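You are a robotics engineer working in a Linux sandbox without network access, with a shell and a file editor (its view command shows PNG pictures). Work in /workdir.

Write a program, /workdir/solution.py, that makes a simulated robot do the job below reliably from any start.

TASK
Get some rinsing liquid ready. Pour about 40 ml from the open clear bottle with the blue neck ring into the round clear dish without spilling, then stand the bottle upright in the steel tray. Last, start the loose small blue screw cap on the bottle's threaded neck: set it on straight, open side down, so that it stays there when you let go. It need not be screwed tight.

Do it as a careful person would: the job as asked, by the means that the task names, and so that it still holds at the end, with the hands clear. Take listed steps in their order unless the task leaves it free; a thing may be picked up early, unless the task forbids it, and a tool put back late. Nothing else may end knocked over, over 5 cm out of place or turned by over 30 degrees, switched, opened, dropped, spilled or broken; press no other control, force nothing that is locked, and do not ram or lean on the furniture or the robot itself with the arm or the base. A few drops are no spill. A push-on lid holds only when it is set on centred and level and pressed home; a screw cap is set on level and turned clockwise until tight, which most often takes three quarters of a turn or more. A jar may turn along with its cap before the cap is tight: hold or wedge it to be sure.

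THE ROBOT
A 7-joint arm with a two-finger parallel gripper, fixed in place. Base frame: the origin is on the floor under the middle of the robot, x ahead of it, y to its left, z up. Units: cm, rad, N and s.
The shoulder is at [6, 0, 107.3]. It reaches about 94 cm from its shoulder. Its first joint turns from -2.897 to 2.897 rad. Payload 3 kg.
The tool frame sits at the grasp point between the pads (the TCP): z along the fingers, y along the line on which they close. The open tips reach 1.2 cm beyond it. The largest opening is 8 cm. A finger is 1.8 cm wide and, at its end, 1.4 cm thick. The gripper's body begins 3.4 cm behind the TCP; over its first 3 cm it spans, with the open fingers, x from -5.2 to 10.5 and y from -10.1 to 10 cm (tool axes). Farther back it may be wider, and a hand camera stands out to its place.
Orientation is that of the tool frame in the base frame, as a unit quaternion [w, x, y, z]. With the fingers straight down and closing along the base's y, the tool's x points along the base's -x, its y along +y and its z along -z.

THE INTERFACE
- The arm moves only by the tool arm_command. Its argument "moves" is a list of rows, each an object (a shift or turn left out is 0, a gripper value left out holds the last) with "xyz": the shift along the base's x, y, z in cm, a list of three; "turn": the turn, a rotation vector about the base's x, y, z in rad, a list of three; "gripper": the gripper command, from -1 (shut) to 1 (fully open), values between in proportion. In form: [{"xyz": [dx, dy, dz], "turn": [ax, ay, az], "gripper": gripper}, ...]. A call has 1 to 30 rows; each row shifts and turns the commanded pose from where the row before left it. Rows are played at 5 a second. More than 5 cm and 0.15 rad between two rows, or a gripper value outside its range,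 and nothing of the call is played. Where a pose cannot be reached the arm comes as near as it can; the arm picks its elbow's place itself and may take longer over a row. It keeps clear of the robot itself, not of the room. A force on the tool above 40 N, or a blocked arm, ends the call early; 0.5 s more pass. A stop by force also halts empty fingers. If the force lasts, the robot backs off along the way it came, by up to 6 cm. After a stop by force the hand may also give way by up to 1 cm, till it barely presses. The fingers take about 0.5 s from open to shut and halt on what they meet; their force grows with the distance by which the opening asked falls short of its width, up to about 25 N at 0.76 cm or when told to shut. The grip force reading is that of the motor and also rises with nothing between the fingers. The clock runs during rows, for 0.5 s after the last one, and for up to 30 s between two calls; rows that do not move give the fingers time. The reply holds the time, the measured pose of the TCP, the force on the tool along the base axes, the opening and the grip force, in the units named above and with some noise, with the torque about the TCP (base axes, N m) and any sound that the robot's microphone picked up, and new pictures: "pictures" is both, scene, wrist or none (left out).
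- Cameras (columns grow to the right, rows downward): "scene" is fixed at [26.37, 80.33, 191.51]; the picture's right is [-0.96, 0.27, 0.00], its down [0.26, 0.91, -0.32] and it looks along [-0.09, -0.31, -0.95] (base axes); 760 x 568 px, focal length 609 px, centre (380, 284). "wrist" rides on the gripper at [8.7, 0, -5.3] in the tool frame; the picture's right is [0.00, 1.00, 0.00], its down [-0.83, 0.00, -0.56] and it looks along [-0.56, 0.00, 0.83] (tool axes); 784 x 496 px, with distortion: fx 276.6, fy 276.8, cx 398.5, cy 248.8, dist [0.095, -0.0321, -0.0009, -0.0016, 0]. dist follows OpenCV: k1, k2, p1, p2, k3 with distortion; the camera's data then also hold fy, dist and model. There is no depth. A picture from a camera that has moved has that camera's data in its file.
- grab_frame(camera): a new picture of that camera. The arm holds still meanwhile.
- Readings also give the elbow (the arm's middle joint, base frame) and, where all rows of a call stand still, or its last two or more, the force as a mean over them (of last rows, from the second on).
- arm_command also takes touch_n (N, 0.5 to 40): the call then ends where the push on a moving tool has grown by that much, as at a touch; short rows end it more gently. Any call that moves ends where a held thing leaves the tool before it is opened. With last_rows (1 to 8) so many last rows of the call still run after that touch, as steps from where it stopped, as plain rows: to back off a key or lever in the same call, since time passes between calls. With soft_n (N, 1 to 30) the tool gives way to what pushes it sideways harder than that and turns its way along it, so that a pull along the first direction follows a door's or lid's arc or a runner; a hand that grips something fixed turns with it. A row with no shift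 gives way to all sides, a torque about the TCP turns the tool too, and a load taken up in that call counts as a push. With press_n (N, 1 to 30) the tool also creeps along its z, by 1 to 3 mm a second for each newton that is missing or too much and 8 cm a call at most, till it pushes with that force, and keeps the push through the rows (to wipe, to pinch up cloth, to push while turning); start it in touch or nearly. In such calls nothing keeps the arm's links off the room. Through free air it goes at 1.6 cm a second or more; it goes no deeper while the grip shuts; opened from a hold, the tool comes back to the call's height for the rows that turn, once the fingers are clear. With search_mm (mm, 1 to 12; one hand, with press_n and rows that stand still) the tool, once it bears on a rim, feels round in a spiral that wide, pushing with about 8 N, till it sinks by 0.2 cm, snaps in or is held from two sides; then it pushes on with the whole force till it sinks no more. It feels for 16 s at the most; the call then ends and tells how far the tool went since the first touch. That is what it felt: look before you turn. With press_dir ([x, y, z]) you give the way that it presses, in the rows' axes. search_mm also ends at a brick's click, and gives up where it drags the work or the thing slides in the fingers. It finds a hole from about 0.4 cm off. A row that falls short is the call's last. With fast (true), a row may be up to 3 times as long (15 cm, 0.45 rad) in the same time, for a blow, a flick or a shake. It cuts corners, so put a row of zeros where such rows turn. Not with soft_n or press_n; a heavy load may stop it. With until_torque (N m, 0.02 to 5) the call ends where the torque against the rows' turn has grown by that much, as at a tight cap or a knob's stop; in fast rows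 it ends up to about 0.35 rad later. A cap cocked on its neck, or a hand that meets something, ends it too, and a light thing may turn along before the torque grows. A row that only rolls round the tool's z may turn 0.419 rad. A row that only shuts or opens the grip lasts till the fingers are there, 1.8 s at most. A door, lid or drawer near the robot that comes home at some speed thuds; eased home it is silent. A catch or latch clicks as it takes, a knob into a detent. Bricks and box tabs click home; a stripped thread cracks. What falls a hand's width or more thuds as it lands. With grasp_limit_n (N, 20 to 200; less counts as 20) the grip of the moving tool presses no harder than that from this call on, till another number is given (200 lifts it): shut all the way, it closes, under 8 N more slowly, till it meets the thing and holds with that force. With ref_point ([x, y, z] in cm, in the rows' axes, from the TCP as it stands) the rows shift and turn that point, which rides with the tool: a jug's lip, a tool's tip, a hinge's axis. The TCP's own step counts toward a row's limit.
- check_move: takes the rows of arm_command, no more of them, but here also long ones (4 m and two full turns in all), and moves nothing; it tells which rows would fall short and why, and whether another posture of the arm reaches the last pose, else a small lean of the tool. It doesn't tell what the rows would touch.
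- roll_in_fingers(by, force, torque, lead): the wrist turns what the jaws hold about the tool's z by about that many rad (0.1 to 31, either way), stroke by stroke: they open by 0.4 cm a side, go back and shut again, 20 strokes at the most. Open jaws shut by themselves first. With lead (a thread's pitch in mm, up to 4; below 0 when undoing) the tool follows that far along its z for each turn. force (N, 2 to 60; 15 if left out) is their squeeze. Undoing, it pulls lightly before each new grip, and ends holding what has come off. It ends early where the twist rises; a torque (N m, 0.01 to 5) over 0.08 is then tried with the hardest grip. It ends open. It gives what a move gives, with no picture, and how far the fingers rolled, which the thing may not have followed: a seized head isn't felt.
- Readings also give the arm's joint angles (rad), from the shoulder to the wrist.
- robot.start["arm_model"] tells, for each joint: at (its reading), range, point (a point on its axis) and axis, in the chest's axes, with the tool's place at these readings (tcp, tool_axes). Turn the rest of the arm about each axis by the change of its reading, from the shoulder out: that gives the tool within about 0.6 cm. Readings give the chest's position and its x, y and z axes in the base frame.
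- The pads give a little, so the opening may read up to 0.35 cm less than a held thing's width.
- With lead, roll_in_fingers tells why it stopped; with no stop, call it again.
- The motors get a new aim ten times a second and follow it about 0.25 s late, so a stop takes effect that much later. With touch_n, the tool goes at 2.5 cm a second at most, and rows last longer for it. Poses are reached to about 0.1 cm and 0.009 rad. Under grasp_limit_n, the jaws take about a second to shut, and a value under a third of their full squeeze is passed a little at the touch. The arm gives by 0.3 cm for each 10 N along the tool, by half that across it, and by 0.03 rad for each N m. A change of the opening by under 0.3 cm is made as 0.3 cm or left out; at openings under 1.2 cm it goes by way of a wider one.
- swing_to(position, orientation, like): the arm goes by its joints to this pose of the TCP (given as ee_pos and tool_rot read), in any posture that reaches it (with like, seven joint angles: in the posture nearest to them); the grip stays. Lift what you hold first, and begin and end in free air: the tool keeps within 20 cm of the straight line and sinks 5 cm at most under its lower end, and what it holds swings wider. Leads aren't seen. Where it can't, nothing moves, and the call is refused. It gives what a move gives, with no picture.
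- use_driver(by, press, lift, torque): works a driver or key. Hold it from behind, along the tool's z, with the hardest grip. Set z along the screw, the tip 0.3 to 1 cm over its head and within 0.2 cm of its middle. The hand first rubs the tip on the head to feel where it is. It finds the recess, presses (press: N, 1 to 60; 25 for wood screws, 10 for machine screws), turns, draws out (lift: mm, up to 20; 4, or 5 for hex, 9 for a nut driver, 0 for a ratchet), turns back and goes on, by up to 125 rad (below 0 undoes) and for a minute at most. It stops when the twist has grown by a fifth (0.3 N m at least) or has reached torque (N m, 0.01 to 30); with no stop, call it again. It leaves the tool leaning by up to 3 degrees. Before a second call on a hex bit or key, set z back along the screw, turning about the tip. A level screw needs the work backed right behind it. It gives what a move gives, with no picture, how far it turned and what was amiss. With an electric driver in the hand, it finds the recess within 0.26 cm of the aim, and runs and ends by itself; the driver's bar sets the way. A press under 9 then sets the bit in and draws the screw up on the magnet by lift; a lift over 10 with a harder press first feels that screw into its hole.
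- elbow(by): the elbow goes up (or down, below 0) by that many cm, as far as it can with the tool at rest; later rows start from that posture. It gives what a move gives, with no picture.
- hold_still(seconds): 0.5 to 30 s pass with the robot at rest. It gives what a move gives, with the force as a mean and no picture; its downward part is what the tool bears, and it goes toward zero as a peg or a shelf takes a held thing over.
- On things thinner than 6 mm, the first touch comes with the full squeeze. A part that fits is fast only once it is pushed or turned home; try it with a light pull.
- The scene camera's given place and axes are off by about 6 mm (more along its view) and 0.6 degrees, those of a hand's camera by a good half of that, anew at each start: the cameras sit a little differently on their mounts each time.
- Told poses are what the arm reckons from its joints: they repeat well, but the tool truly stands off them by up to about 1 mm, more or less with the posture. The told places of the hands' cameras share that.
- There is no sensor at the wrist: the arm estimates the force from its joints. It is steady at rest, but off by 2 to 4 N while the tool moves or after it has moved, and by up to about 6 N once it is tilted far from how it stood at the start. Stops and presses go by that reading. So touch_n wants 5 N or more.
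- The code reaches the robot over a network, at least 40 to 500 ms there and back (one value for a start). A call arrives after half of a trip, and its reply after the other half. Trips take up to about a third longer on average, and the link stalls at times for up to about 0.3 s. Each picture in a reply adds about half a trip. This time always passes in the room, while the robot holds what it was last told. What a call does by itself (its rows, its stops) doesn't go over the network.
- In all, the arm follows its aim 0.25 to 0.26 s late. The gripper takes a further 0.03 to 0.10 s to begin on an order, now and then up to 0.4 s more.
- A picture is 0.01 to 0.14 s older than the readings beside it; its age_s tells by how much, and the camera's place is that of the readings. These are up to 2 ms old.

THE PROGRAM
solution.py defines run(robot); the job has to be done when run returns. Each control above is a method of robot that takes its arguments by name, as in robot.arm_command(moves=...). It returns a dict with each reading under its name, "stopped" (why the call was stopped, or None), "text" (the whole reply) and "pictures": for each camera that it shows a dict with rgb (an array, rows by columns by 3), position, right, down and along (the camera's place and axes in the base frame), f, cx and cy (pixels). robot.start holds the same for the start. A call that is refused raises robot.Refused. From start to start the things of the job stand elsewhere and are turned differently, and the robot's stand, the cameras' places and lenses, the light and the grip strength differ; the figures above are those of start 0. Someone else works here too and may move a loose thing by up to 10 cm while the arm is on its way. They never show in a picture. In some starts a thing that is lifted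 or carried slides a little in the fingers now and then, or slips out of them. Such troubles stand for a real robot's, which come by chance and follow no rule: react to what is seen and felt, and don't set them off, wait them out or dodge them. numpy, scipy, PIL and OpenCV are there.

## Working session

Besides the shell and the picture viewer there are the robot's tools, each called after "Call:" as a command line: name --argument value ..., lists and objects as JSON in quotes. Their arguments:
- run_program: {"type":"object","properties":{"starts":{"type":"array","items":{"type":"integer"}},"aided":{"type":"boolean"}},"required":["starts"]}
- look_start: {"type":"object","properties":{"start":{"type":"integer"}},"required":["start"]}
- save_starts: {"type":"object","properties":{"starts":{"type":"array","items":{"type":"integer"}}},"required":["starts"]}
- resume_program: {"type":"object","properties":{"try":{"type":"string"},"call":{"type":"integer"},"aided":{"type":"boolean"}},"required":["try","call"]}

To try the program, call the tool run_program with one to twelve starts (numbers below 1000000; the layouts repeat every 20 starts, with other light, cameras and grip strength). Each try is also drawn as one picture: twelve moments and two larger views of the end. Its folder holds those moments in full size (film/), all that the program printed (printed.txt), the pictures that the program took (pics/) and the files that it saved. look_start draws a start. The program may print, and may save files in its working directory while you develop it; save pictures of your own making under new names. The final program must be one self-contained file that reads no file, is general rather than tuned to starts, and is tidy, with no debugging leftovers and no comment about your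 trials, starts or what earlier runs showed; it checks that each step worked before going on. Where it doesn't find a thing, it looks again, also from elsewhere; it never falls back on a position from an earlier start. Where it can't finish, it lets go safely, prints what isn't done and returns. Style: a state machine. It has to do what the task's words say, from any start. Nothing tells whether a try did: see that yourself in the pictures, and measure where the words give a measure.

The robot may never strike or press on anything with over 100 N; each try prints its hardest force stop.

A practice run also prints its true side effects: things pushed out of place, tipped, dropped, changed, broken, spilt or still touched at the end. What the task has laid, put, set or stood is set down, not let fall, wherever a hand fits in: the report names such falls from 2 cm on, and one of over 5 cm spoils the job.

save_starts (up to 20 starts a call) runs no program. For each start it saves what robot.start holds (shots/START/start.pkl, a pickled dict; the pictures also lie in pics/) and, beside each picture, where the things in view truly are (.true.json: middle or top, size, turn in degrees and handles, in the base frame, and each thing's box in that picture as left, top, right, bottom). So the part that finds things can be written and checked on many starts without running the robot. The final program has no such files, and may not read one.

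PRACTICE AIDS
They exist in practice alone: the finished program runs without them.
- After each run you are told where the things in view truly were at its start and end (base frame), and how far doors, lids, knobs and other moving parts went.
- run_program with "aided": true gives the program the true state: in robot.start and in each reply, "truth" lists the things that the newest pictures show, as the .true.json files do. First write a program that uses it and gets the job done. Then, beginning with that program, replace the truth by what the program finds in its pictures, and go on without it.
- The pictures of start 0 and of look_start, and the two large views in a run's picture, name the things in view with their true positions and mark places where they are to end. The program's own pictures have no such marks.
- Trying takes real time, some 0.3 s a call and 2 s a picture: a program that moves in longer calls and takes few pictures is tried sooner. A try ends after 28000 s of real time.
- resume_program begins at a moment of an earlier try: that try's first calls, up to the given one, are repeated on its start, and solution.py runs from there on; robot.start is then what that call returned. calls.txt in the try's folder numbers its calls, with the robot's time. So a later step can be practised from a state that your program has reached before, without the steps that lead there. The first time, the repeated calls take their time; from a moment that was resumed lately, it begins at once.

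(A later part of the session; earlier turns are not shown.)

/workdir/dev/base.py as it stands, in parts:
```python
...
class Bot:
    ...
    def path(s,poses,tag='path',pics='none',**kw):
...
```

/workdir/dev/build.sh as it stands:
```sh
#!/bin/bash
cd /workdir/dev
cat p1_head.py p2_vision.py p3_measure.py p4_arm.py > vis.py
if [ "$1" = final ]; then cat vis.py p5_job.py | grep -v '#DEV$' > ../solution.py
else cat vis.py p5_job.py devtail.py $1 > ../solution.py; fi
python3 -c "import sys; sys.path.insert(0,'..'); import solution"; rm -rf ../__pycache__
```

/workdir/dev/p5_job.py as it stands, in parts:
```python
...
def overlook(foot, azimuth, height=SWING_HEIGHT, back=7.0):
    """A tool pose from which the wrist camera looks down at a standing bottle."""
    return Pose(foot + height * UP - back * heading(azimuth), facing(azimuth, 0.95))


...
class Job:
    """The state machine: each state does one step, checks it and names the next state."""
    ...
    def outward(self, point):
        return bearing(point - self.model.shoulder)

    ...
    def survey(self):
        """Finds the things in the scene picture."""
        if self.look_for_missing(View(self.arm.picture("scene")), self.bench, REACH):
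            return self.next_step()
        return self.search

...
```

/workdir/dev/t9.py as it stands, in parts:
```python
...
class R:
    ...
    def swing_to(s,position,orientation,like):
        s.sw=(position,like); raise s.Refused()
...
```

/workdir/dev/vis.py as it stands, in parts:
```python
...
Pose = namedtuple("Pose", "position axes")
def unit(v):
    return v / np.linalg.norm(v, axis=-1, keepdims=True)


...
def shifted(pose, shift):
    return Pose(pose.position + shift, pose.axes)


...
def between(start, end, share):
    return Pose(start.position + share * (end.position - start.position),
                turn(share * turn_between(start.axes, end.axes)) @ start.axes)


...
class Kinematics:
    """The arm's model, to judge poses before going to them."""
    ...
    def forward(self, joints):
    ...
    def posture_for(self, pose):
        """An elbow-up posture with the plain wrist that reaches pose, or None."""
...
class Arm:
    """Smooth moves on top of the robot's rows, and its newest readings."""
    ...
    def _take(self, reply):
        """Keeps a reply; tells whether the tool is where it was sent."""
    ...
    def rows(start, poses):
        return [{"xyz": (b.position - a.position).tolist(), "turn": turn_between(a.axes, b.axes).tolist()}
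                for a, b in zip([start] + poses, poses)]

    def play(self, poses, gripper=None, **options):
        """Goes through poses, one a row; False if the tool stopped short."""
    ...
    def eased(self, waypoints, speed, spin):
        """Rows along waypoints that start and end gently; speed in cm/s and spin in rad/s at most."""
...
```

View /workdir/runs/014_start0/film.png

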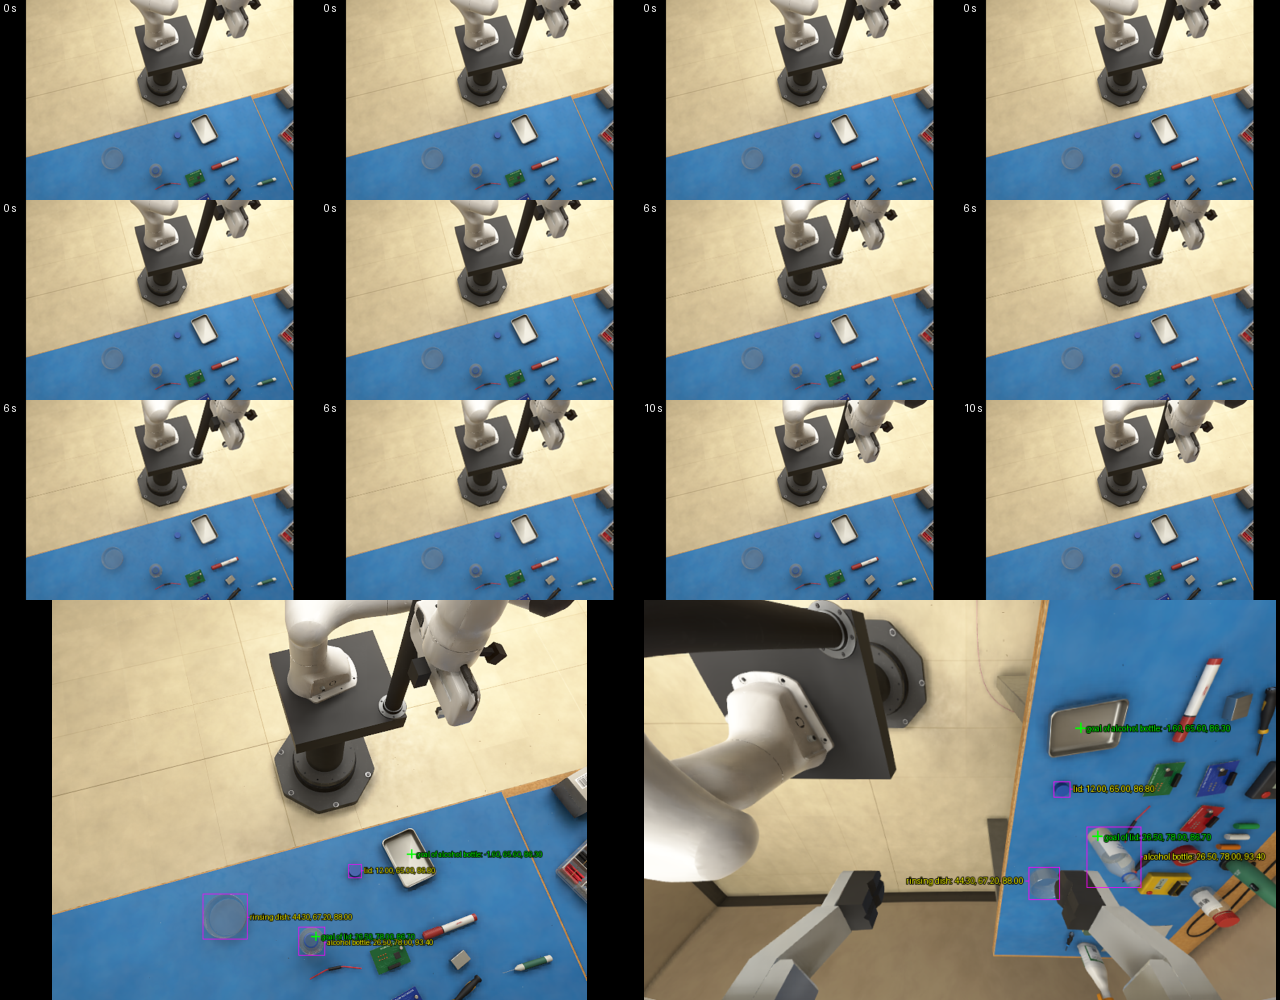

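```bash
cd /workdir && python3 - <<'EOF'
import pickle,numpy as np,cv2
ims=[]
for k in [0,20,4,24,1,13,12,18,22,23,35,47]:
    st=pickle.load(open(f'shots/{k}/start.pkl','rb'))
    im=np.array(st['pictures']['scene']['rgb'])[:,:,::-1].copy()
    im=cv2.resize(im,None,fx=0.62,fy=0.62,interpolation=cv2.INTER_AREA)
    cv2.putText(im,str(k),(5,25),0,0.8,(0,0,255),2)
    ims.append(im)
    print(k,st['pictures']['scene']['position'],st['ee_pos'])
cv2.imwrite('pics/v.png',np.vstack([np.hstack(ims[i:i+3]) for i in range(0,12,3)]))
EOF
```

```text
0 [ 26.37  80.33 191.51] [-12.55, 35.16, 125.71]
20 [ 30.1   61.59 188.63] [30.74, 28.12, 122.43]
4 [ 20.93  78.75 187.82] [-18.04, 36.89, 118.33]
24 [  4.09  72.18 183.02] [38.94, 36.39, 120.58]
1 [ 40.04  56.3  189.06] [3.68, 49.91, 117.76]
13 [ 16.72  58.99 188.58] [-0.1, 43.12, 120.29]
12 [ 31.58  59.47 196.48] [-13.91, 43.88, 125.12]
18 [ 31.67  58.13 195.17] [-15.18, 46.08, 122.24]
22 [ 17.15  61.29 182.67] [-12.23, 46.94, 120.12]
23 [ 72.96  28.36 189.31] [23.16, 34.03, 117.93]
35 [ 25.94  72.58 196.99] [-17.12, 37.31, 125.7]
47 [ 38.64  50.3  183.32] [-5.78, 39.5, 116.84]
```

View /workdir/pics/v.png

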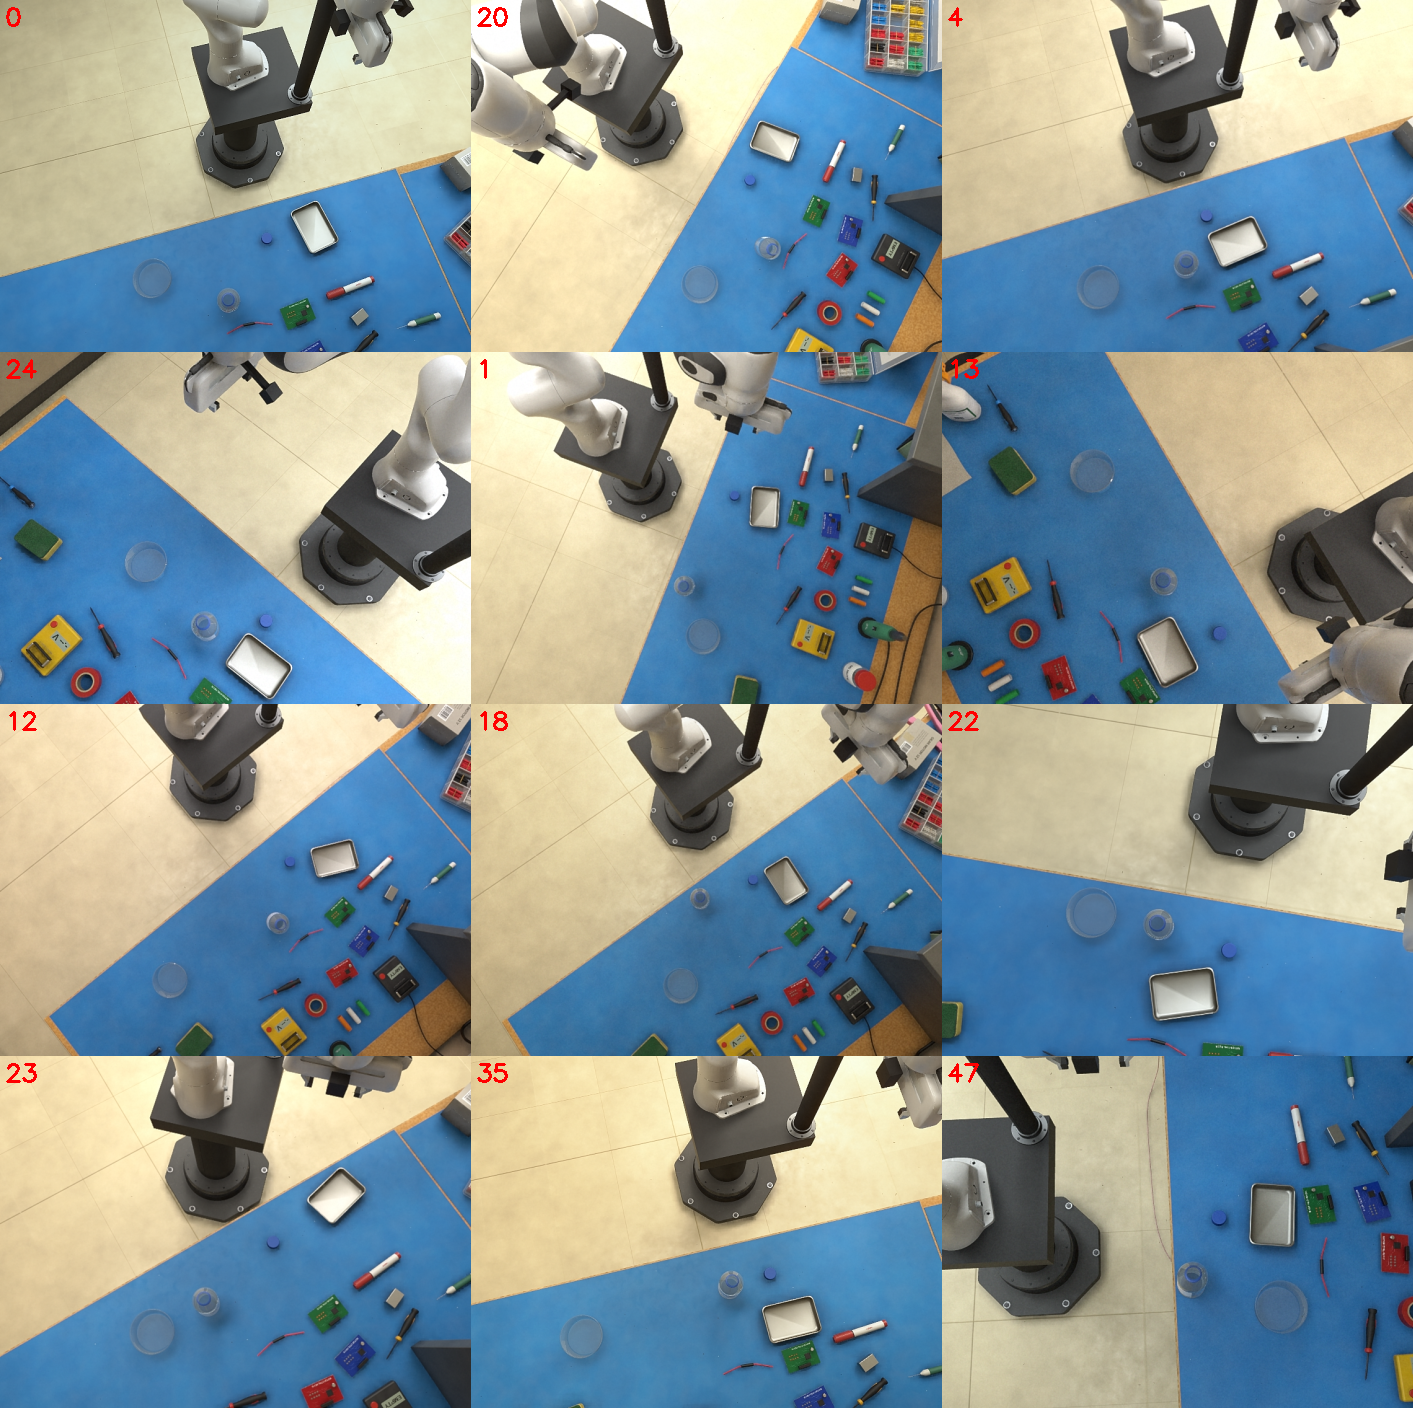

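```bash
cd /workdir/dev && cat > t15.py <<'EOF'
import pickle,sys,numpy as np
sys.path.insert(0,'..')
from vis import *
np.set_printoptions(precision=2,suppress=True,linewidth=170)
pix={0:(300,95),20:(668-471,48),4:(1232-942,80),24:(428,568-352),1:(662-471,403-352),18:(749-471,758-704),22:(1348-942,787-704),35:(801-471,1130-1056),47:(1029-942,1130-1056)}
for k,(u,v) in pix.items():
    st=pickle.load(open(f'../shots/{k}/start.pkl','rb')); p=st['pictures']['scene']
    d=np.array(p['along'])+np.array(p['right'])*(u/.62-p['cx'])/p['f']+np.array(p['down'])*(v/.62-p['cy'])/p['f']
    o=np.array(p['position'])
    print(k,o+d*(75-o[2])/d[2])
for k in range(60):
    st=pickle.load(open(f'../shots/{k}/start.pkl','rb')); m=Kinematics(st)
    pose,pts,ax=m.forward(np.array(st['joint angles']))
    post=np.array([-10.5,15.5])
    e,w=pts[3],pts[4]
    d=unit((w-e)[:2]); side=d[0]*(post-e[:2])[1]-d[1]*(post-e[:2])[0]
    if side<16: print(k,'elbow',e,'wrist',w,'j7',pts[6],'tcp',pose.position,'post is left of forearm by %.1f'%side)
EOF
python3 t15.py
```

```text
0 [-14.42  19.34  75.  ]
20 [-16.1   17.54  75.  ]
4 [-15.49  20.29  75.  ]
24 [-17.11  17.34  75.  ]
1 [-14.97  17.4   75.  ]
18 [-16.16  19.17  75.  ]
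22 [-15.53  16.99  75.  ]
35 [-16.4  18.6  75. ]
47 [-16.33  16.93  75.  ]
0 elbow [ -9.2  -10.74 134.13] wrist [-12.59  26.43 146.35] j7 [-12.48  35.22 135.65] tcp [-12.49  35.22 125.65] post is left of forearm by -1.1
1 elbow [ -0.24   1.95 139.29] wrist [  2.65  41.1  138.44] j7 [  3.7   49.88 127.76] tcp [  3.73  49.9  117.76] post is left of forearm by 11.2
4 elbow [ -3.71  -8.92 137.16] wrist [-15.95  28.36 138.98] j7 [-18.03  36.89 128.27] tcp [-18.03  36.88 118.27] post is left of forearm by -1.2
9 elbow [  1.26  -0.26 139.61] wrist [ 39.73  -4.59 146.24] j7 [ 48.48  -5.56 135.54] tcp [ 48.48  -5.58 125.54] post is left of forearm by 14.3
12 elbow [  4.18  -0.19 139.91] wrist [-10.6   35.71 145.83] j7 [-13.87  43.89 135.14] tcp [-13.88  43.9  125.14] post is left of forearm by 7.6
13 elbow [  0.75  -4.92 139.15] wrist [ -0.19  34.3  141.03] j7 [ -0.09  43.09 130.32] tcp [ -0.09  43.1  120.32] post is left of forearm by 10.8
15 elbow [ -2.72  -0.09 138.78] wrist [ -3.49  38.76 144.48] j7 [ -3.18  47.57 133.8 ] tcp [ -3.18  47.59 123.8 ] post is left of forearm by 7.5
18 elbow [  2.96   1.7  139.76] wrist [-11.96  37.9  142.98] j7 [-15.19  46.1  132.29] tcp [-15.18  46.12 122.29] post is left of forearm by 7.2
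22 elbow [  1.34   0.88 139.59] wrist [ -9.95  38.48 140.78] j7 [-12.24  46.93 130.05] tcp [-12.25  46.89 120.05] post is left of forearm by 7.1
23 elbow [-13.77   3.8  133.02] wrist [ 15.81  29.03 138.67] j7 [ 23.1   34.03 128.  ] tcp [ 23.13  34.06 118.  ] post is left of forearm by 6.8
25 elbow [  1.25  -3.36 139.43] wrist [ -1.82  35.64 136.1 ] j7 [ -2.21  44.45 125.42] tcp [ -2.21  44.46 115.42] post is left of forearm by 10.2
29 elbow [ -5.92   0.44 137.7 ] wrist [ 32.33   4.43 145.67] j7 [ 41.09   5.27 134.97] tcp [ 41.09   5.27 124.97] post is left of forearm by 15.5
31 elbow [  2.8    1.4  139.77] wrist [-10.87  38.21 139.38] j7 [-13.82  46.54 128.72] tcp [-13.82  46.56 118.72] post is left of forearm by 7.6
34 elbow [ -7.74   3.74 136.7 ] wrist [ 28.57 -11.16 138.01] j7 [ 36.78 -14.43 127.34] tcp [ 36.81 -14.48 117.34] post is left of forearm by 9.8
35 elbow [-11.59  -8.23 133.57] wrist [-16.94  28.51 146.4 ] j7 [-17.14  37.3  135.71] tcp [-17.14  37.3  125.71] post is left of forearm by -4.5
39 elbow [  7.39  -3.12 139.77] wrist [ 43.52 -18.09 143.28] j7 [ 51.7  -21.34 132.57] tcp [ 51.69 -21.33 122.57] post is left of forearm by 10.4
40 elbow [  1.11  -3.39 139.4 ] wrist [  5.83  35.37 143.6 ] j7 [  7.14  44.06 132.89] tcp [  7.14  44.04 122.89] post is left of forearm by 13.8
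41 elbow [ -2.     4.12 138.68] wrist [ -3.21  42.85 145.12] j7 [ -3.01  51.67 134.43] tcp [ -3.01  51.67 124.43] post is left of forearm by 8.1
42 elbow [  2.8    1.81 139.75] wrist [  5.69  40.98 139.72] j7 [  6.51  49.7  128.98] tcp [  6.48  49.66 118.98] post is left of forearm by 14.3
43 elbow [ -3.6    2.62 138.41] wrist [ 32.87 -11.87 140.2 ] j7 [ 41.06 -15.05 129.5 ] tcp [ 41.06 -15.04 119.5 ] post is left of forearm by 9.4
46 elbow [  2.72   0.21 139.79] wrist [ 41.58   2.21 145.13] j7 [ 50.36   2.63 134.43] tcp [ 50.36   2.62 124.43] post is left of forearm by 16.0
47 elbow [  2.45  -7.83 138.82] wrist [ -4.57  30.79 137.56] j7 [ -5.84  39.5  126.86] tcp [ -5.84  39.49 116.86] post is left of forearm by 8.6
48 elbow [  0.73 -10.03 137.92] wrist [  6.2   28.79 135.64] j7 [  7.67  37.46 124.93] tcp [  7.67  37.45 114.93] post is left of forearm by 14.7
52 elbow [  0.17  -8.91 138.16] wrist [ -3.43  29.5  145.56] j7 [ -3.88  38.3  134.87] tcp [ -3.88  38.3  124.87] post is left of forearm by 8.3
54 elbow [ -4.76  -0.53 138.14] wrist [ 34.31  -2.97 141.21] j7 [ 43.1   -3.45 130.51] tcp [ 43.09  -3.45 120.51] post is left of forearm by 15.6
```

```bash
cd /workdir && python3 - <<'EOF'
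import pickle,numpy as np,cv2
ims=[]
for k in [0,4,35,12,47,22]:
    st=pickle.load(open(f'shots/{k}/start.pkl','rb'))
    im=np.array(st['pictures']['wrist']['rgb'])[:,:,::-1].copy()
    im=cv2.resize(im,None,fx=0.75,fy=0.75,interpolation=cv2.INTER_AREA)
    cv2.putText(im,str(k),(5,25),0,0.8,(0,0,255),2)
    ims.append(im)
cv2.imwrite('pics/v.png',np.vstack([np.hstack(ims[i:i+2]) for i in range(0,6,2)]))
st=pickle.load(open(f'shots/0/start.pkl','rb'))
print(st.keys()); print(st['text']); print(st['arm_model'])
EOF
```

```text
dict_keys(['stopped', 'text', 'time_s', 'ee_pos', 'tool_rot', 'ft_force', 'wrist_torque', 'gripper_width', 'gripper_force', 'joint angles', 'elbow', 'chest position', 'chest axes', 'pictures', 'arm_model'])
time_s: 0.0
ee_pos: [-12.55, 35.16, 125.71]
tool_rot: [-0.001, 0.0, 1.0, 0.0]
ft_force: [0.0, 0.0, 0.0]
wrist_torque: [0.0, 0.0, 0.0]
gripper_width: 7.99
gripper_force: 0.0
joint angles: [0.916, -0.777, 0.733, 2.053, 0.494, 1.703, 1.557]
elbow: [-9.2, -10.8, 134.09]
chest position: [0.01, 0.01, 107.29]
chest axes: [[1.0, 0.0, 0.0], [0.0, 1.0, 0.0], [0.0, 0.0, 1.0]]
{'at': [0.917, -0.77737, 0.73269, 2.05216, 0.49445, 1.70414, 1.55753], 'range': [[-2.86234, 2.86234], [-1.72788, 1.72788], [-2.86234, 2.86234], [0.10472, 3.03687], [-2.86234, 2.86234], [-0.57596, 3.12414], [-3.64774, 2.07694]], 'point': [[6.0, 0.0, 0.0], [6.0, 0.0, 0.0], [-7.48, -17.59, 22.52], [-9.2, -10.77, 26.83], [-12.64, 26.38, 39.1], [-12.64, 26.38, 39.1], [-12.54, 35.17, 28.4]], 'axis': [[0.0, 0.0, 1.0], [-0.7938, 0.6082, 0.0], [-0.4266, -0.5567, 0.7128], [-0.88, 0.0737, -0.4692], [0.0125, 0.9912, 0.1321], [-0.9999, 0.0125, 0.0013], [-0.0013, -0.0008, -1.0]], 'slides': [False, False, False, False, False, False, False], 'tcp': [-12.56, 35.17, 18.4], 'tool_axes': [[-1.0, -0.0008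, 0.0013], [-0.0008, 1.0, -0.0008], [-0.0013, -0.0008, -1.0]]}
```

View /workdir/pics/v.png

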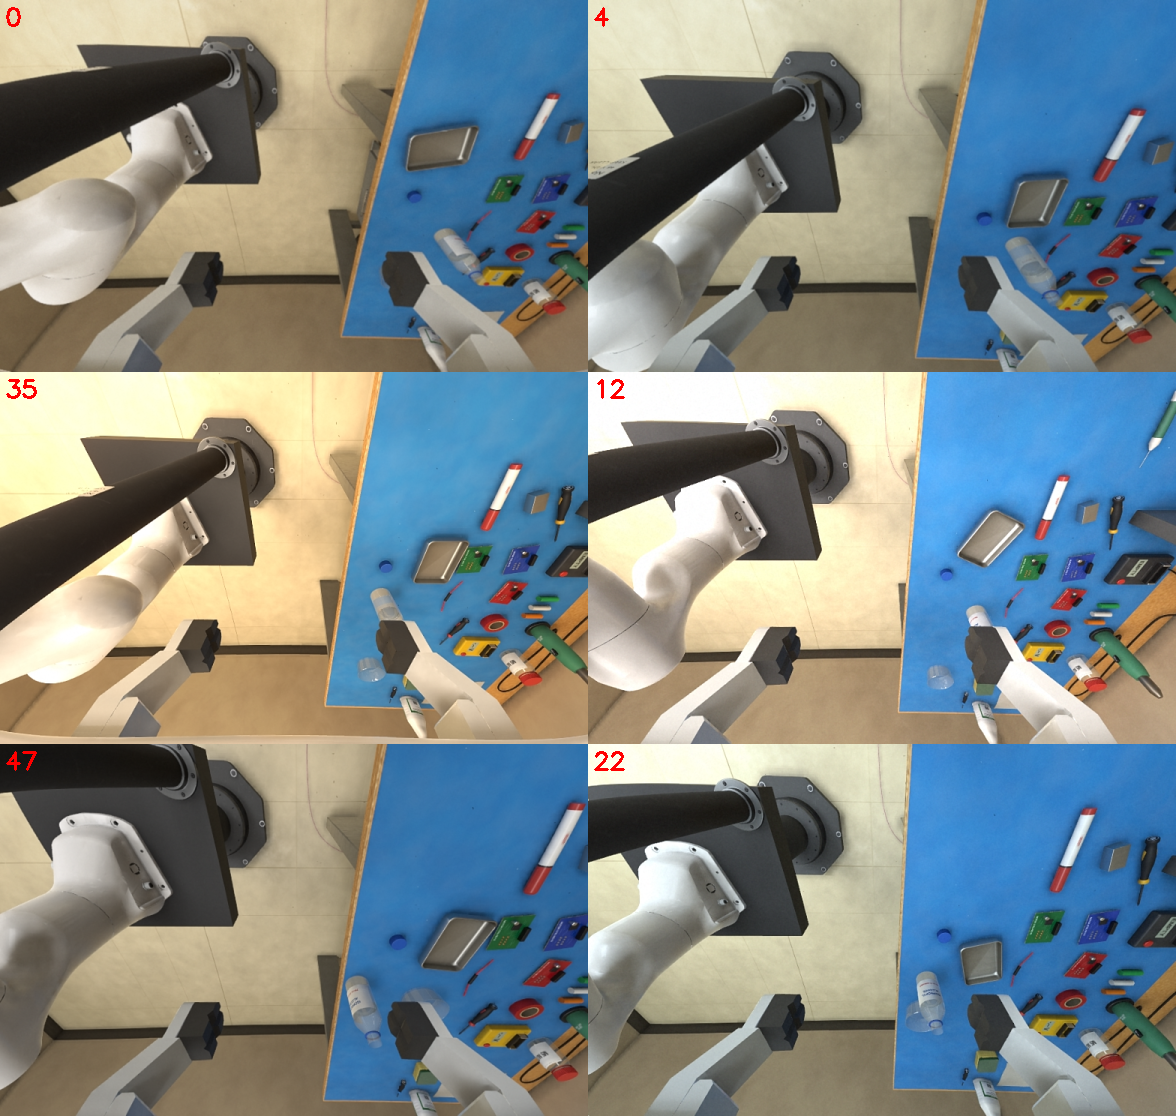

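```bash
cd /workdir/dev && cat > e5.py <<'EOF'

def run(robot):
    np.set_printoptions(precision=2,suppress=True,linewidth=170)
    j=Job(robot); arm=j.arm
    def tryswing(label,pose,like=None):
        x,y,z,w=Rotation.from_matrix(pose.axes).as_quat()
        kw={} if like is None else dict(like=list(map(float,like)))
        try:
            rep=robot.swing_to(position=pose.position.tolist(),orientation=[w,x,y,z],**kw)
            arm.aim=pose; ok=arm._take(rep)
            print(label,'OK',ok,arm.joints,rep['time_s']); return True
        except robot.Refused as e:
            print(label,'REFUSED',e); return False
    def chk(label,*pts):
        poses=[];p=arm.pose
        for q in pts:
            q=Pose(np.array(q,float),p.axes); n=int(np.linalg.norm(q.position-p.position)/4.5)+1
            poses+=[between(p,q,t) for t in np.linspace(0,1,n+1)[1:]]; p=q
        print(label,len(poses),robot.check_move(moves=Arm.rows(arm.pose,poses[:30]))['text'])
    if arm.pose.position[0]>10:
        for z in (150,140,130,120,110):
            chk('over z=%d'%z,[20,28,z],[-16,30,z],[-16,18,z])
        return
    import io,contextlib
    with contextlib.redirect_stdout(io.StringIO()): j.survey()
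    foot=j.things['bottle'].foot
    target=overlook(foot,j.outward(foot)-1.1)
    b=j.model.posture_for(target)
    p=arm.pose.position
    for d in ([0,0,15],[0,0,-15],[20,0,0],[0,20,0],[-10,15,0],[15,-10,0],[15,0,15]):
        chk(str(d),p+d)
    for k in range(3):
        rep=robot.elbow(by=4.0); arm._take(rep)
        print(rep['text'].split('\n')[-1],arm.pose.position,arm.joints,arm.reply['elbow'],rep['stopped'])
        if tryswing('full',target,b): break
EOF
./build.sh e5.py
```

```text
(no output)
```

Call:
run_program --starts '[20,0,4,35]' --aided true

```text
start 20: the program ran to its end; ended at 2 s after 5 calls; force stops 0; side effects: none; picture: runs/015_start20/film.png
truly, at the start (base frame, cm): alcohol bottle middle [26.5, 78.0, 93.4], turned -134.0 degrees; rinsing dish middle [44.3, 67.2, 88.0], turned -74.0 degrees; steel parts tray top [-1.6, 65.6, 86.3], turned 97.0 degrees; lid middle [12.0, 65.0, 86.8], turned 0.0 degrees
truly, at the end (base frame, cm): alcohol bottle middle [26.5, 78.0, 93.4], turned -134.0 degrees; rinsing dish middle [44.3, 67.2, 88.0], turned -74.0 degrees; steel parts tray top [-1.6, 65.6, 86.3], turned 97.0 degrees; lid middle [12.0, 65.0, 86.8], turned 0.0 degrees
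over z=150 19 would fall short: row 14, 15, 16, 17, 18, 19 (row 14: the arm would meet the robot's body; short by 3.8 cm and 0.0 rad; no clear posture reaches the last pose from here)
over z=140 17 would fall short: row 10, 11, 12, 13, 14, 15, 16, 17 (row 10: the arm would meet the robot's body; short by 0.9 cm and 0.0 rad; no clear posture reaches the last pose from here)
over z=130 15 would fall short: row 7, 8, 9, 10, 11, 12 (row 7: the arm would meet the robot's body; short by 0.9 cm and 0.0 rad; no clear posture reaches the last pose from here)
over z=120 15 would fall short: row 10, 11, 12, 15 (row 10: the arm would meet the robot's body; short by 3.0 cm and 0.0 rad; no clear posture reaches the last pose from here)
over z=110 16 would fall short: row 11, 12, 13, 16 (row 11: the arm would meet the robot's body; short by 3.0 cm and 0.0 rad; no clear posture reaches the last pose from here)

start 0: the program ran to its end; ended at 10 s after 14 calls; force stops 0; side effects: none; picture: runs/015_start0/film.png
truly, at the start (base frame, cm): alcohol bottle middle [26.5, 78.0, 93.4], turned -134.0 degrees; rinsing dish middle [44.3, 67.2, 88.0], turned -74.0 degrees; steel parts tray top [-1.6, 65.6, 86.3], turned 97.0 degrees; lid middle [12.0, 65.0, 86.8], turned 0.0 degrees
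truly, at the end (base frame, cm): alcohol bottle middle [26.5, 78.0, 93.4], turned -134.0 degrees; rinsing dish middle [44.3, 67.2, 88.0], turned -74.0 degrees; steel parts tray top [-1.6, 65.6, 86.3], turned 97.0 degrees; lid middle [12.0, 65.0, 86.8], turned 0.0 degrees
[0, 0, 15] 4 would fall short: row 1, 2, 3, 4 (row 1: the arm would meet the robot's body; short by 0.9 cm and 0.0 rad; no clear posture reaches the last pose from here; it does with the tool turned by [0.0, -0.524, 0.0] rad about the base axes)
[0, 0, -15] 4 every row is in reach
[20, 0, 0] 5 would fall short: row 2, 3, 4, 5 (row 2: the arm would meet the robot's body; short by 0.9 cm and 0.0 rad; another posture of the arm reaches the last pose)
[0, 20, 0] 5 would fall short: row 4, 5 (row 4: the arm would meet the robot's body; short by 2.3 cm and 0.0 rad; another posture of the arm reaches the last pose)
[-10, 15, 0] 5 every row is in reach
[15, -10, 0] 5 would fall short: row 2, 3, 4, 5 (row 2: the arm would meet the robot's body; short by 1.2 cm and 0.0 rad; another posture of the arm reaches the last pose)
[15, 0, 15] 5 would fall short: row 2, 3, 4, 5 (row 2: the arm would meet the robot's body; short by 4.2 cm and 0.0 rad; no clear posture reaches the last pose from here; it does with the tool turned by [-0.192, 0.192, 0.0] rad about the base axes)
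chest axes: [[1.0, 0.0, 0.0], [0.0, 1.0, 0.0], [0.0, 0.0, 1.0]] [-12.54  35.16 125.7 ] [ 0.96 -0.75  0.71  2.06  0.47  1.69  1.59] [-8.09, -10.89, 134.7] None
full REFUSED it found no way there; nothing moved
chest axes: [[1.0, 0.0, 0.0], [0.0, 1.0, 0.0], [0.0, 0.0, 1.0]] [-12.55  35.16 125.7 ] [ 0.96 -0.75  0.71  2.06  0.47  1.69  1.59] [-8.09, -10.89, 134.7] None
full REFUSED it found no way there; nothing moved
chest axes: [[1.0, 0.0, 0.0], [0.0, 1.0, 0.0], [0.0, 0.0, 1.0]] [-12.55  35.16 125.7 ] [ 0.96 -0.75  0.71  2.06  0.47  1.69  1.59] [-8.09, -10.89, 134.7] None
full REFUSED it found no way there; nothing moved

start 4: the program ran to its end; ended at 6 s after 14 calls; force stops 0; side effects: none; picture: runs/015_start4/film.png
truly, at the start (base frame, cm): alcohol bottle middle [16.0, 70.5, 93.4], turned 170.0 degrees; rinsing dish middle [37.3, 69.0, 88.0], turned 149.0 degrees; steel parts tray top [1.8, 68.6, 86.3], turned 3.0 degrees; lid middle [7.0, 60.0, 86.8], turned 0.0 degrees
truly, at the end (base frame, cm): alcohol bottle middle [16.0, 70.5, 93.4], turned 170.0 degrees; rinsing dish middle [37.3, 69.0, 88.0], turned 149.0 degrees; steel parts tray top [1.8, 68.6, 86.3], turned 3.0 degrees; lid middle [7.0, 60.0, 86.8], turned 0.0 degrees
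[0, 0, 15] 4 would fall short: row 2, 3, 4 (row 2: the arm would meet the robot's body; short by 1.9 cm and 0.0 rad; no clear posture reaches the last pose from here; it does with the tool turned by [0.0, -0.262, 0.0] rad about the base axes)
[0, 0, -15] 4 every row is in reach
[20, 0, 0] 5 would fall short: row 3, 4, 5 (row 3: the arm would meet the robot's body; short by 1.0 cm and 0.0 rad; another posture of the arm reaches the last pose)
[0, 20, 0] 5 would fall short: row 5 (row 5: the arm would meet the robot's body; short by 3.1 cm and 0.0 rad; another posture of the arm reaches the last pose)
[-10, 15, 0] 5 every row is in reach
[15, -10, 0] 5 would fall short: row 3, 4, 5 (row 3: the arm would meet the robot's body; short by 3.6 cm and 0.0 rad; another posture of the arm reaches the last pose)
[15, 0, 15] 5 would fall short: row 3, 4, 5 (row 3: the arm would meet the robot's body; short by 1.1 cm and 0.0 rad; no clear posture reaches the last pose from here; it does with the tool turned by [0.367, 0.367, 0.0] rad about the base axes)
chest axes: [[1.0, 0.0, 0.0], [0.0, 1.0, 0.0], [0.0, 0.0, 1.0]] [-18.04  36.89 118.33] [ 1.19 -0.56  0.76  2.16  0.38  1.42  1.81] [-3.71, -8.89, 137.21] None
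full REFUSED it found no way there; nothing moved
chest axes: [[1.0, 0.0, 0.0], [0.0, 1.0, 0.0], [0.0, 0.0, 1.0]] [-18.04  36.89 118.33] [ 1.19 -0.56  0.76  2.16  0.38  1.42  1.81] [-3.71, -8.89, 137.21] None
full REFUSED it found no way there; nothing moved
chest axes: [[1.0, 0.0, 0.0], [0.0, 1.0, 0.0], [0.0, 0.0, 1.0]] [-18.04  36.89 118.33] [ 1.19 -0.56  0.76  2.16  0.38  1.42  1.81] [-3.71, -8.89, 137.21] None
full REFUSED it found no way there; nothing moved

start 35: the program ran to its end; ended at 8 s after 14 calls; force stops 0; side effects: none; picture: runs/015_start35/film.png
truly, at the start (base frame, cm): alcohol bottle middle [17.7, 61.0, 93.4], turned 146.0 degrees; rinsing dish middle [54.6, 64.4, 88.0], turned 143.0 degrees; steel parts tray top [5.0, 72.0, 86.3], turned -2.0 degrees; lid middle [7.0, 60.0, 86.8], turned 0.0 degrees
truly, at the end (base frame, cm): alcohol bottle middle [17.7, 61.0, 93.4], turned 146.0 degrees; rinsing dish middle [54.6, 64.4, 88.0], turned 143.0 degrees; steel parts tray top [5.0, 72.0, 86.3], turned -2.0 degrees; lid middle [7.0, 60.0, 86.8], turned 0.0 degrees
[0, 0, 15] 4 would fall short: row 1, 2, 3, 4 (row 1: the arm would meet the robot's body; short by 3.5 cm and 0.0 rad; no clear posture reaches the last pose from here; it does with the tool turned by [-0.192, 0.192, 0.0] rad about the base axes)
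[0, 0, -15] 4 every row is in reach
[20, 0, 0] 5 would fall short: row 4, 5 (row 4: the arm would meet the robot's body; short by 3.9 cm and 0.0 rad; another posture of the arm reaches the last pose)
[0, 20, 0] 5 would fall short: row 4, 5 (row 4: the arm would meet the robot's body; short by 2.8 cm and 0.0 rad; another posture of the arm reaches the last pose)
[-10, 15, 0] 5 would fall short: row 5 (row 5: the arm would meet the robot's body; short by 1.8 cm and 0.0 rad; no clear posture reaches the last pose from here; it does with the tool turned by [0.0, 0.262, 0.0] rad about the base axes)
[15, -10, 0] 5 would fall short: row 3 (row 3: the arm would meet the robot's body; short by 1.1 cm and 0.0 rad; no clear posture reaches the last pose from here; it does with the tool turned by [0.0, 0.262, 0.0] rad about the base axes)
[15, 0, 15] 5 would fall short: row 1, 2, 3, 4, 5 (row 1: the arm would meet the robot's body; short by 3.8 cm and 0.0 rad; no clear posture reaches the last pose from here; it does with the tool turned by [-0.367, 0.367, 0.0] rad about the base axes)
chest axes: [[1.0, 0.0, -0.0001], [0.0, 1.0, 0.0], [0.0001, 0.0, 1.0]] [-17.11  37.32 125.68] [ 1.11 -0.56  0.74  1.96  0.36  1.61  1.79] [-4.09, -7.81, 137.4] None
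full REFUSED it found no way there; nothing moved
chest axes: [[1.0, 0.0, 0.0], [0.0, 1.0, 0.0], [0.0, 0.0, 1.0]] [-17.12  37.31 125.7 ] [ 1.11 -0.56  0.74  1.96  0.36  1.61  1.79] [-4.09, -7.81, 137.4] None
full REFUSED it found no way there; nothing moved
chest axes: [[1.0, 0.0, 0.0], [0.0, 1.0, 0.0], [0.0, 0.0, 1.0]] [-17.12  37.31 125.69] [ 1.11 -0.56  0.74  1.96  0.36  1.61  1.79] [-4.09, -7.81, 137.4] None
full REFUSED it found no way there; nothing moved
```

```bash
cd /workdir/dev && cat > e5.py <<'EOF'

def run(robot):
    np.set_printoptions(precision=2,suppress=True,linewidth=170)
    j=Job(robot); arm=j.arm
    def tryswing(label,pose,like=None):
        x,y,z,w=Rotation.from_matrix(pose.axes).as_quat()
        kw={} if like is None else dict(like=list(map(float,like)))
        try:
            rep=robot.swing_to(position=pose.position.tolist(),orientation=[w,x,y,z],**kw)
            arm.aim=pose; ok=arm._take(rep)
            print(label,'OK',ok,arm.joints,rep['time_s']); return True
        except robot.Refused as e:
            print(label,'REFUSED',e); return False
    def chk(label,*pts):
        poses=[];p=arm.pose
        for q in pts:
            q=Pose(np.array(q,float),p.axes); n=int(np.linalg.norm(q.position-p.position)/4.5)+1
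            poses+=[between(p,q,t) for t in np.linspace(0,1,n+1)[1:]]; p=q
        r=robot.check_move(moves=Arm.rows(arm.pose,poses[:30]))
        print(label,len(poses),r['text'][:120],list(r.keys()),r['stopped'])
    import io,contextlib
    with contextlib.redirect_stdout(io.StringIO()): j.survey()
    foot=j.things['bottle'].foot
    target=overlook(foot,j.outward(foot)-1.1)
    b=j.model.posture_for(target)
    p=arm.pose.position
    for z in (116,112,108):
        q=np.r_[p[:2],z]
        chk('z%d +x'%z,q,q+[25,0,0]); chk('z%d +xy'%z,q,q+[25,12,0]); chk('z%d +y'%z,q,q+[5,20,0])
    for z in (116,112,108):
        arm.play(arm.eased([Pose(np.r_[p[:2],z],arm.aim.axes)],12,0.5))
        print(arm.pose.position,arm.joints,arm.reply['elbow'],arm.reply['stopped'])
        if tryswing('full',target,b): return
    for k in range(5):
        arm.play(arm.eased([shifted(arm.aim,[5,2,0])],12,0.5))
        print(arm.pose.position,arm.joints,arm.reply['elbow'],arm.reply['stopped'])
        if tryswing('full',target,b): return
EOF
./build.sh e5.py
```

```text
(no output)
```

Call:
run_program --starts '[0,4,35]' --aided true

```text
start 0: the program ran to its end; ended at 22 s after 26 calls; force stops 0; side effects: none; picture: runs/016_start0/film.png
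truly, at the start (base frame, cm): alcohol bottle middle [26.5, 78.0, 93.4], turned -134.0 degrees; rinsing dish middle [44.3, 67.2, 88.0], turned -74.0 degrees; steel parts tray top [-1.6, 65.6, 86.3], turned 97.0 degrees; lid middle [12.0, 65.0, 86.8], turned 0.0 degrees
truly, at the end (base frame, cm): alcohol bottle middle [26.5, 78.0, 93.4], turned -134.0 degrees; rinsing dish middle [44.3, 67.2, 88.0], turned -74.0 degrees; steel parts tray top [-1.6, 65.6, 86.3], turned 97.0 degrees; lid middle [12.0, 65.0, 86.8], turned 0.0 degrees; steel parts tray middle [-1.6, 65.6, 87.1], turned 99.0 degrees
arm would meet the robot's body; short by 3.0 cm and 0.0 rad; another posture of the ['stopped', 'text', 'would fall short', 'truth', 'pictures'] None
z112 +x 10 would fall short: row 6, 7, 8, 9, 10 (row 6: the arm would meet the robot's body; short by 1.0 cm and 0.0 rad; another p ['stopped', 'text', 'would fall short', 'truth', 'pictures'] None
z112 +xy 11 would fall short: row 6, 7, 8, 9, 10, 11 (row 6: the arm would meet the robot's body; short by 1.0 cm and 0.0 rad; anoth ['stopped', 'text', 'would fall short', 'truth', 'pictures'] None
z112 +y 9 would fall short: row 9 (row 9: the arm would meet the robot's body; short by 1.8 cm and 0.0 rad; another posture of the ['stopped', 'text', 'would fall short', 'truth', 'pictures'] None
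z108 +x 10 would fall short: row 7, 8, 9, 10 (row 7: the arm would meet the robot's body; short by 4.0 cm and 0.0 rad; another post ['stopped', 'text', 'would fall short', 'truth', 'pictures'] None
z108 +xy 11 would fall short: row 6, 7, 8, 9, 10, 11 (row 6: the arm would meet the robot's body; short by 1.0 cm and 0.0 rad; anoth ['stopped', 'text', 'would fall short', 'truth', 'pictures'] None
z108 +y 9 would fall short: row 9 (row 9: the arm would meet the robot's body; short by 1.0 cm and 0.0 rad; another posture of the ['stopped', 'text', 'would fall short', 'truth', 'pictures'] None
[-12.58  35.19 115.92] [ 0.95 -0.84  0.82  2.31  0.58  1.5   1.52] [-10.41, -12.61, 132.6] None
full REFUSED it found no way there; nothing moved
[-12.6   35.18 112.01] [ 0.96 -0.84  0.87  2.4   0.62  1.41  1.51] [-10.69, -12.8, 132.31] None
full REFUSED it found no way there; nothing moved
[-12.51  35.17 108.01] [ 0.96 -0.83  0.93  2.48  0.66  1.31  1.5 ] [-10.9, -12.6, 132.21] None
full REFUSED it found no way there; nothing moved
[ -7.5   37.16 107.98] [ 0.59 -1.12  1.03  2.45  0.89  1.53  1.17] [-20.0, -8.9, 124.81] None
full REFUSED it found no way there; nothing moved
[ -5.66  37.92 108.01] [ 0.25 -1.56  1.01  2.4   1.14  1.93  0.91] [-26.31, -1.09, 112.0] None
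full REFUSED it found no way there; nothing moved
[ -5.66  37.91 108.  ] [ 0.25 -1.56  1.01  2.4   1.14  1.93  0.91] [-26.31, -1.09, 112.0] None
full REFUSED it found no way there; nothing moved
[ -5.66  37.91 108.  ] [ 0.25 -1.56  1.01  2.4   1.14  1.93  0.91] [-26.31, -1.09, 112.0] None
full REFUSED it found no way there; nothing moved
[ -5.66  37.91 108.  ] [ 0.25 -1.56  1.01  2.4   1.14  1.93  0.91] [-26.31, -1.09, 112.0] None
full REFUSED it found no way there; nothing moved

start 4: the program ran to its end; ended at 16 s after 26 calls; force stops 0; side effects: none; picture: runs/016_start4/film.png
truly, at the start (base frame, cm): alcohol bottle middle [16.0, 70.5, 93.4], turned 170.0 degrees; rinsing dish middle [37.3, 69.0, 88.0], turned 149.0 degrees; steel parts tray top [1.8, 68.6, 86.3], turned 3.0 degrees; lid middle [7.0, 60.0, 86.8], turned 0.0 degrees
truly, at the end (base frame, cm): alcohol bottle middle [16.0, 70.5, 93.4], turned 170.0 degrees; rinsing dish middle [37.3, 69.0, 88.0], turned 149.0 degrees; steel parts tray top [1.8, 68.6, 86.3], turned 3.0 degrees; lid middle [7.0, 60.0, 86.8], turned 0.0 degrees; steel parts tray middle [1.8, 68.6, 87.1], turned 5.0 degrees; marker pen middle [-10.5, 78.5, 86.9], turned 4.0 degrees; green circuit board middle [5.0, 81.0, 86.7], turned 5.0 degrees
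 6 (row 6: the arm would meet the robot's body; short by 3.1 cm and 0.0 rad; another posture of the ['stopped', 'text', 'would fall short', 'truth', 'pictures'] None
z112 +x 8 would fall short: row 5, 6, 7, 8 (row 5: the arm would meet the robot's body; short by 1.0 cm and 0.0 rad; another postu ['stopped', 'text', 'would fall short', 'truth', 'pictures'] None
z112 +xy 9 would fall short: row 5, 8, 9 (row 5: the arm would meet the robot's body; short by 1.0 cm and 0.0 rad; another posture  ['stopped', 'text', 'would fall short', 'truth', 'pictures'] None
z112 +y 7 would fall short: row 7 (row 7: the arm would meet the robot's body; short by 2.1 cm and 0.0 rad; another posture of the ['stopped', 'text', 'would fall short', 'truth', 'pictures'] None
z108 +x 9 would fall short: row 7, 8, 9 (row 7: the arm would meet the robot's body; short by 4.2 cm and 0.0 rad; another posture  ['stopped', 'text', 'would fall short', 'truth', 'pictures'] None
z108 +xy 10 would fall short: row 6, 8 (row 6: the arm would meet the robot's body; short by 1.0 cm and 0.0 rad; another posture of  ['stopped', 'text', 'would fall short', 'truth', 'pictures'] None
z108 +y 8 would fall short: row 8 (row 8: the arm would meet the robot's body; short by 2.1 cm and 0.0 rad; another posture of the ['stopped', 'text', 'would fall short', 'truth', 'pictures'] None
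[-18.04  36.88 116.02] [ 1.19 -0.56  0.78  2.22  0.4   1.37  1.8 ] [-3.9, -8.99, 137.1] None
full REFUSED it found no way there; nothing moved
[-18.03  36.92 112.03] [ 1.19 -0.56  0.82  2.3   0.42  1.26  1.8 ] [-4.0, -8.8, 137.11] None
full REFUSED it found no way there; nothing moved
[-18.04  36.88 107.99] [ 1.07 -0.6   0.95  2.37  0.52  1.2   1.73] [-6.5, -9.01, 136.1] None
full REFUSED it found no way there; nothing moved
[-13.    38.89 108.05] [ 0.7  -0.92  1.09  2.36  0.79  1.4   1.38] [-16.1, -9.0, 129.61] None
full REFUSED it found no way there; nothing moved
[ -8.08  40.86 108.05] [ 0.28 -1.42  1.08  2.31  1.12  1.82  1.02] [-25.5, -1.51, 115.9] None
full REFUSED it found no way there; nothing moved
[ -3.07  42.9  108.05] [-0.04 -1.72  0.99  2.27  1.29  2.11  0.8 ] [-25.61, 8.3, 107.01] None
full REFUSED it found no way there; nothing moved
[ -3.07  42.89 108.04] [-0.04 -1.72  0.99  2.27  1.29  2.11  0.8 ] [-25.61, 8.3, 107.01] None
full REFUSED it found no way there; nothing moved
[ -3.07  42.89 108.04] [-0.04 -1.72  0.99  2.27  1.29  2.11  0.8 ] [-25.61, 8.3, 107.01] None
full REFUSED it found no way there; nothing moved

start 35: the program ran to its end; ended at 20 s after 26 calls; force stops 0; side effects: none; picture: runs/016_start35/film.png
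truly, at the start (base frame, cm): alcohol bottle middle [17.7, 61.0, 93.4], turned 146.0 degrees; rinsing dish middle [54.6, 64.4, 88.0], turned 143.0 degrees; steel parts tray top [5.0, 72.0, 86.3], turned -2.0 degrees; lid middle [7.0, 60.0, 86.8], turned 0.0 degrees
truly, at the end (base frame, cm): alcohol bottle middle [17.7, 61.0, 93.4], turned 146.0 degrees; rinsing dish middle [54.6, 64.4, 88.0], turned 143.0 degrees; steel parts tray top [5.0, 72.0, 86.3], turned -2.0 degrees; lid middle [7.0, 60.0, 86.8], turned 0.0 degrees; steel parts tray middle [5.0, 72.0, 87.1], turned 0.0 degrees; marker pen middle [-10.5, 78.5, 86.9], turned 4.0 degrees; green circuit board middle [5.0, 81.0, 86.7], turned 5.0 degrees
the arm would meet the robot's body; short by 3.6 cm and 0.0 rad; another posture of the ['stopped', 'text', 'would fall short', 'truth', 'pictures'] None
z112 +x 10 would fall short: row 7, 8, 9, 10 (row 7: the arm would meet the robot's body; short by 2.0 cm and 0.0 rad; another post ['stopped', 'text', 'would fall short', 'truth', 'pictures'] None
z112 +xy 11 would fall short: row 7, 10, 11 (row 7: the arm would meet the robot's body; short by 1.0 cm and 0.0 rad; another postur ['stopped', 'text', 'would fall short', 'truth', 'pictures'] None
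z112 +y 9 would fall short: row 9 (row 9: the arm would meet the robot's body; short by 2.8 cm and 0.0 rad; another posture of the ['stopped', 'text', 'would fall short', 'truth', 'pictures'] None
z108 +x 10 would fall short: row 7, 8, 9, 10 (row 7: the arm would meet the robot's body; short by 1.0 cm and 0.0 rad; another post ['stopped', 'text', 'would fall short', 'truth', 'pictures'] None
z108 +xy 11 would fall short: row 7, 11 (row 7: the arm would meet the robot's body; short by 0.9 cm and 0.0 rad; another posture of ['stopped', 'text', 'would fall short', 'truth', 'pictures'] None
z108 +y 9 would fall short: row 9 (row 9: the arm would meet the robot's body; short by 2.1 cm and 0.0 rad; another posture of the ['stopped', 'text', 'would fall short', 'truth', 'pictures'] None
[-17.1   37.26 116.01] [ 0.81 -0.84  0.97  2.19  0.66  1.53  1.55] [-13.0, -10.19, 131.8] None
full REFUSED it found no way there; nothing moved
[-17.15  37.31 112.  ] [ 0.82 -0.85  1.02  2.27  0.7   1.44  1.54] [-13.4, -10.51, 131.4] None
full REFUSED it found no way there; nothing moved
[-17.12  37.35 108.07] [ 0.82 -0.85  1.09  2.35  0.75  1.35  1.52] [-13.68, -10.5, 131.1] None
full REFUSED it found no way there; nothing moved
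[-12.11  39.31 108.03] [ 0.64 -0.97  1.1   2.35  0.84  1.44  1.33] [-17.7, -8.29, 128.19] None
full REFUSED it found no way there; nothing moved
[ -7.14  41.35 108.05] [ 0.17 -1.56  1.04  2.29  1.2   1.95  0.95] [-26.32, 1.68, 111.81] None
full REFUSED it found no way there; nothing moved
[ -3.28  42.88 108.06] [-0.02 -1.69  1.    2.27  1.28  2.08  0.82] [-25.8, 7.52, 108.09] None
full REFUSED it found no way there; nothing moved
[ -3.19  42.85 108.06] [-0.02 -1.69  1.    2.27  1.28  2.08  0.81] [-25.8, 7.52, 108.09] None
full REFUSED it found no way there; nothing moved
[ -3.2   42.85 108.06] [-0.02 -1.69  1.    2.27  1.28  2.08  0.81] [-25.8, 7.52, 108.09] None
full REFUSED it found no way there; nothing moved
```

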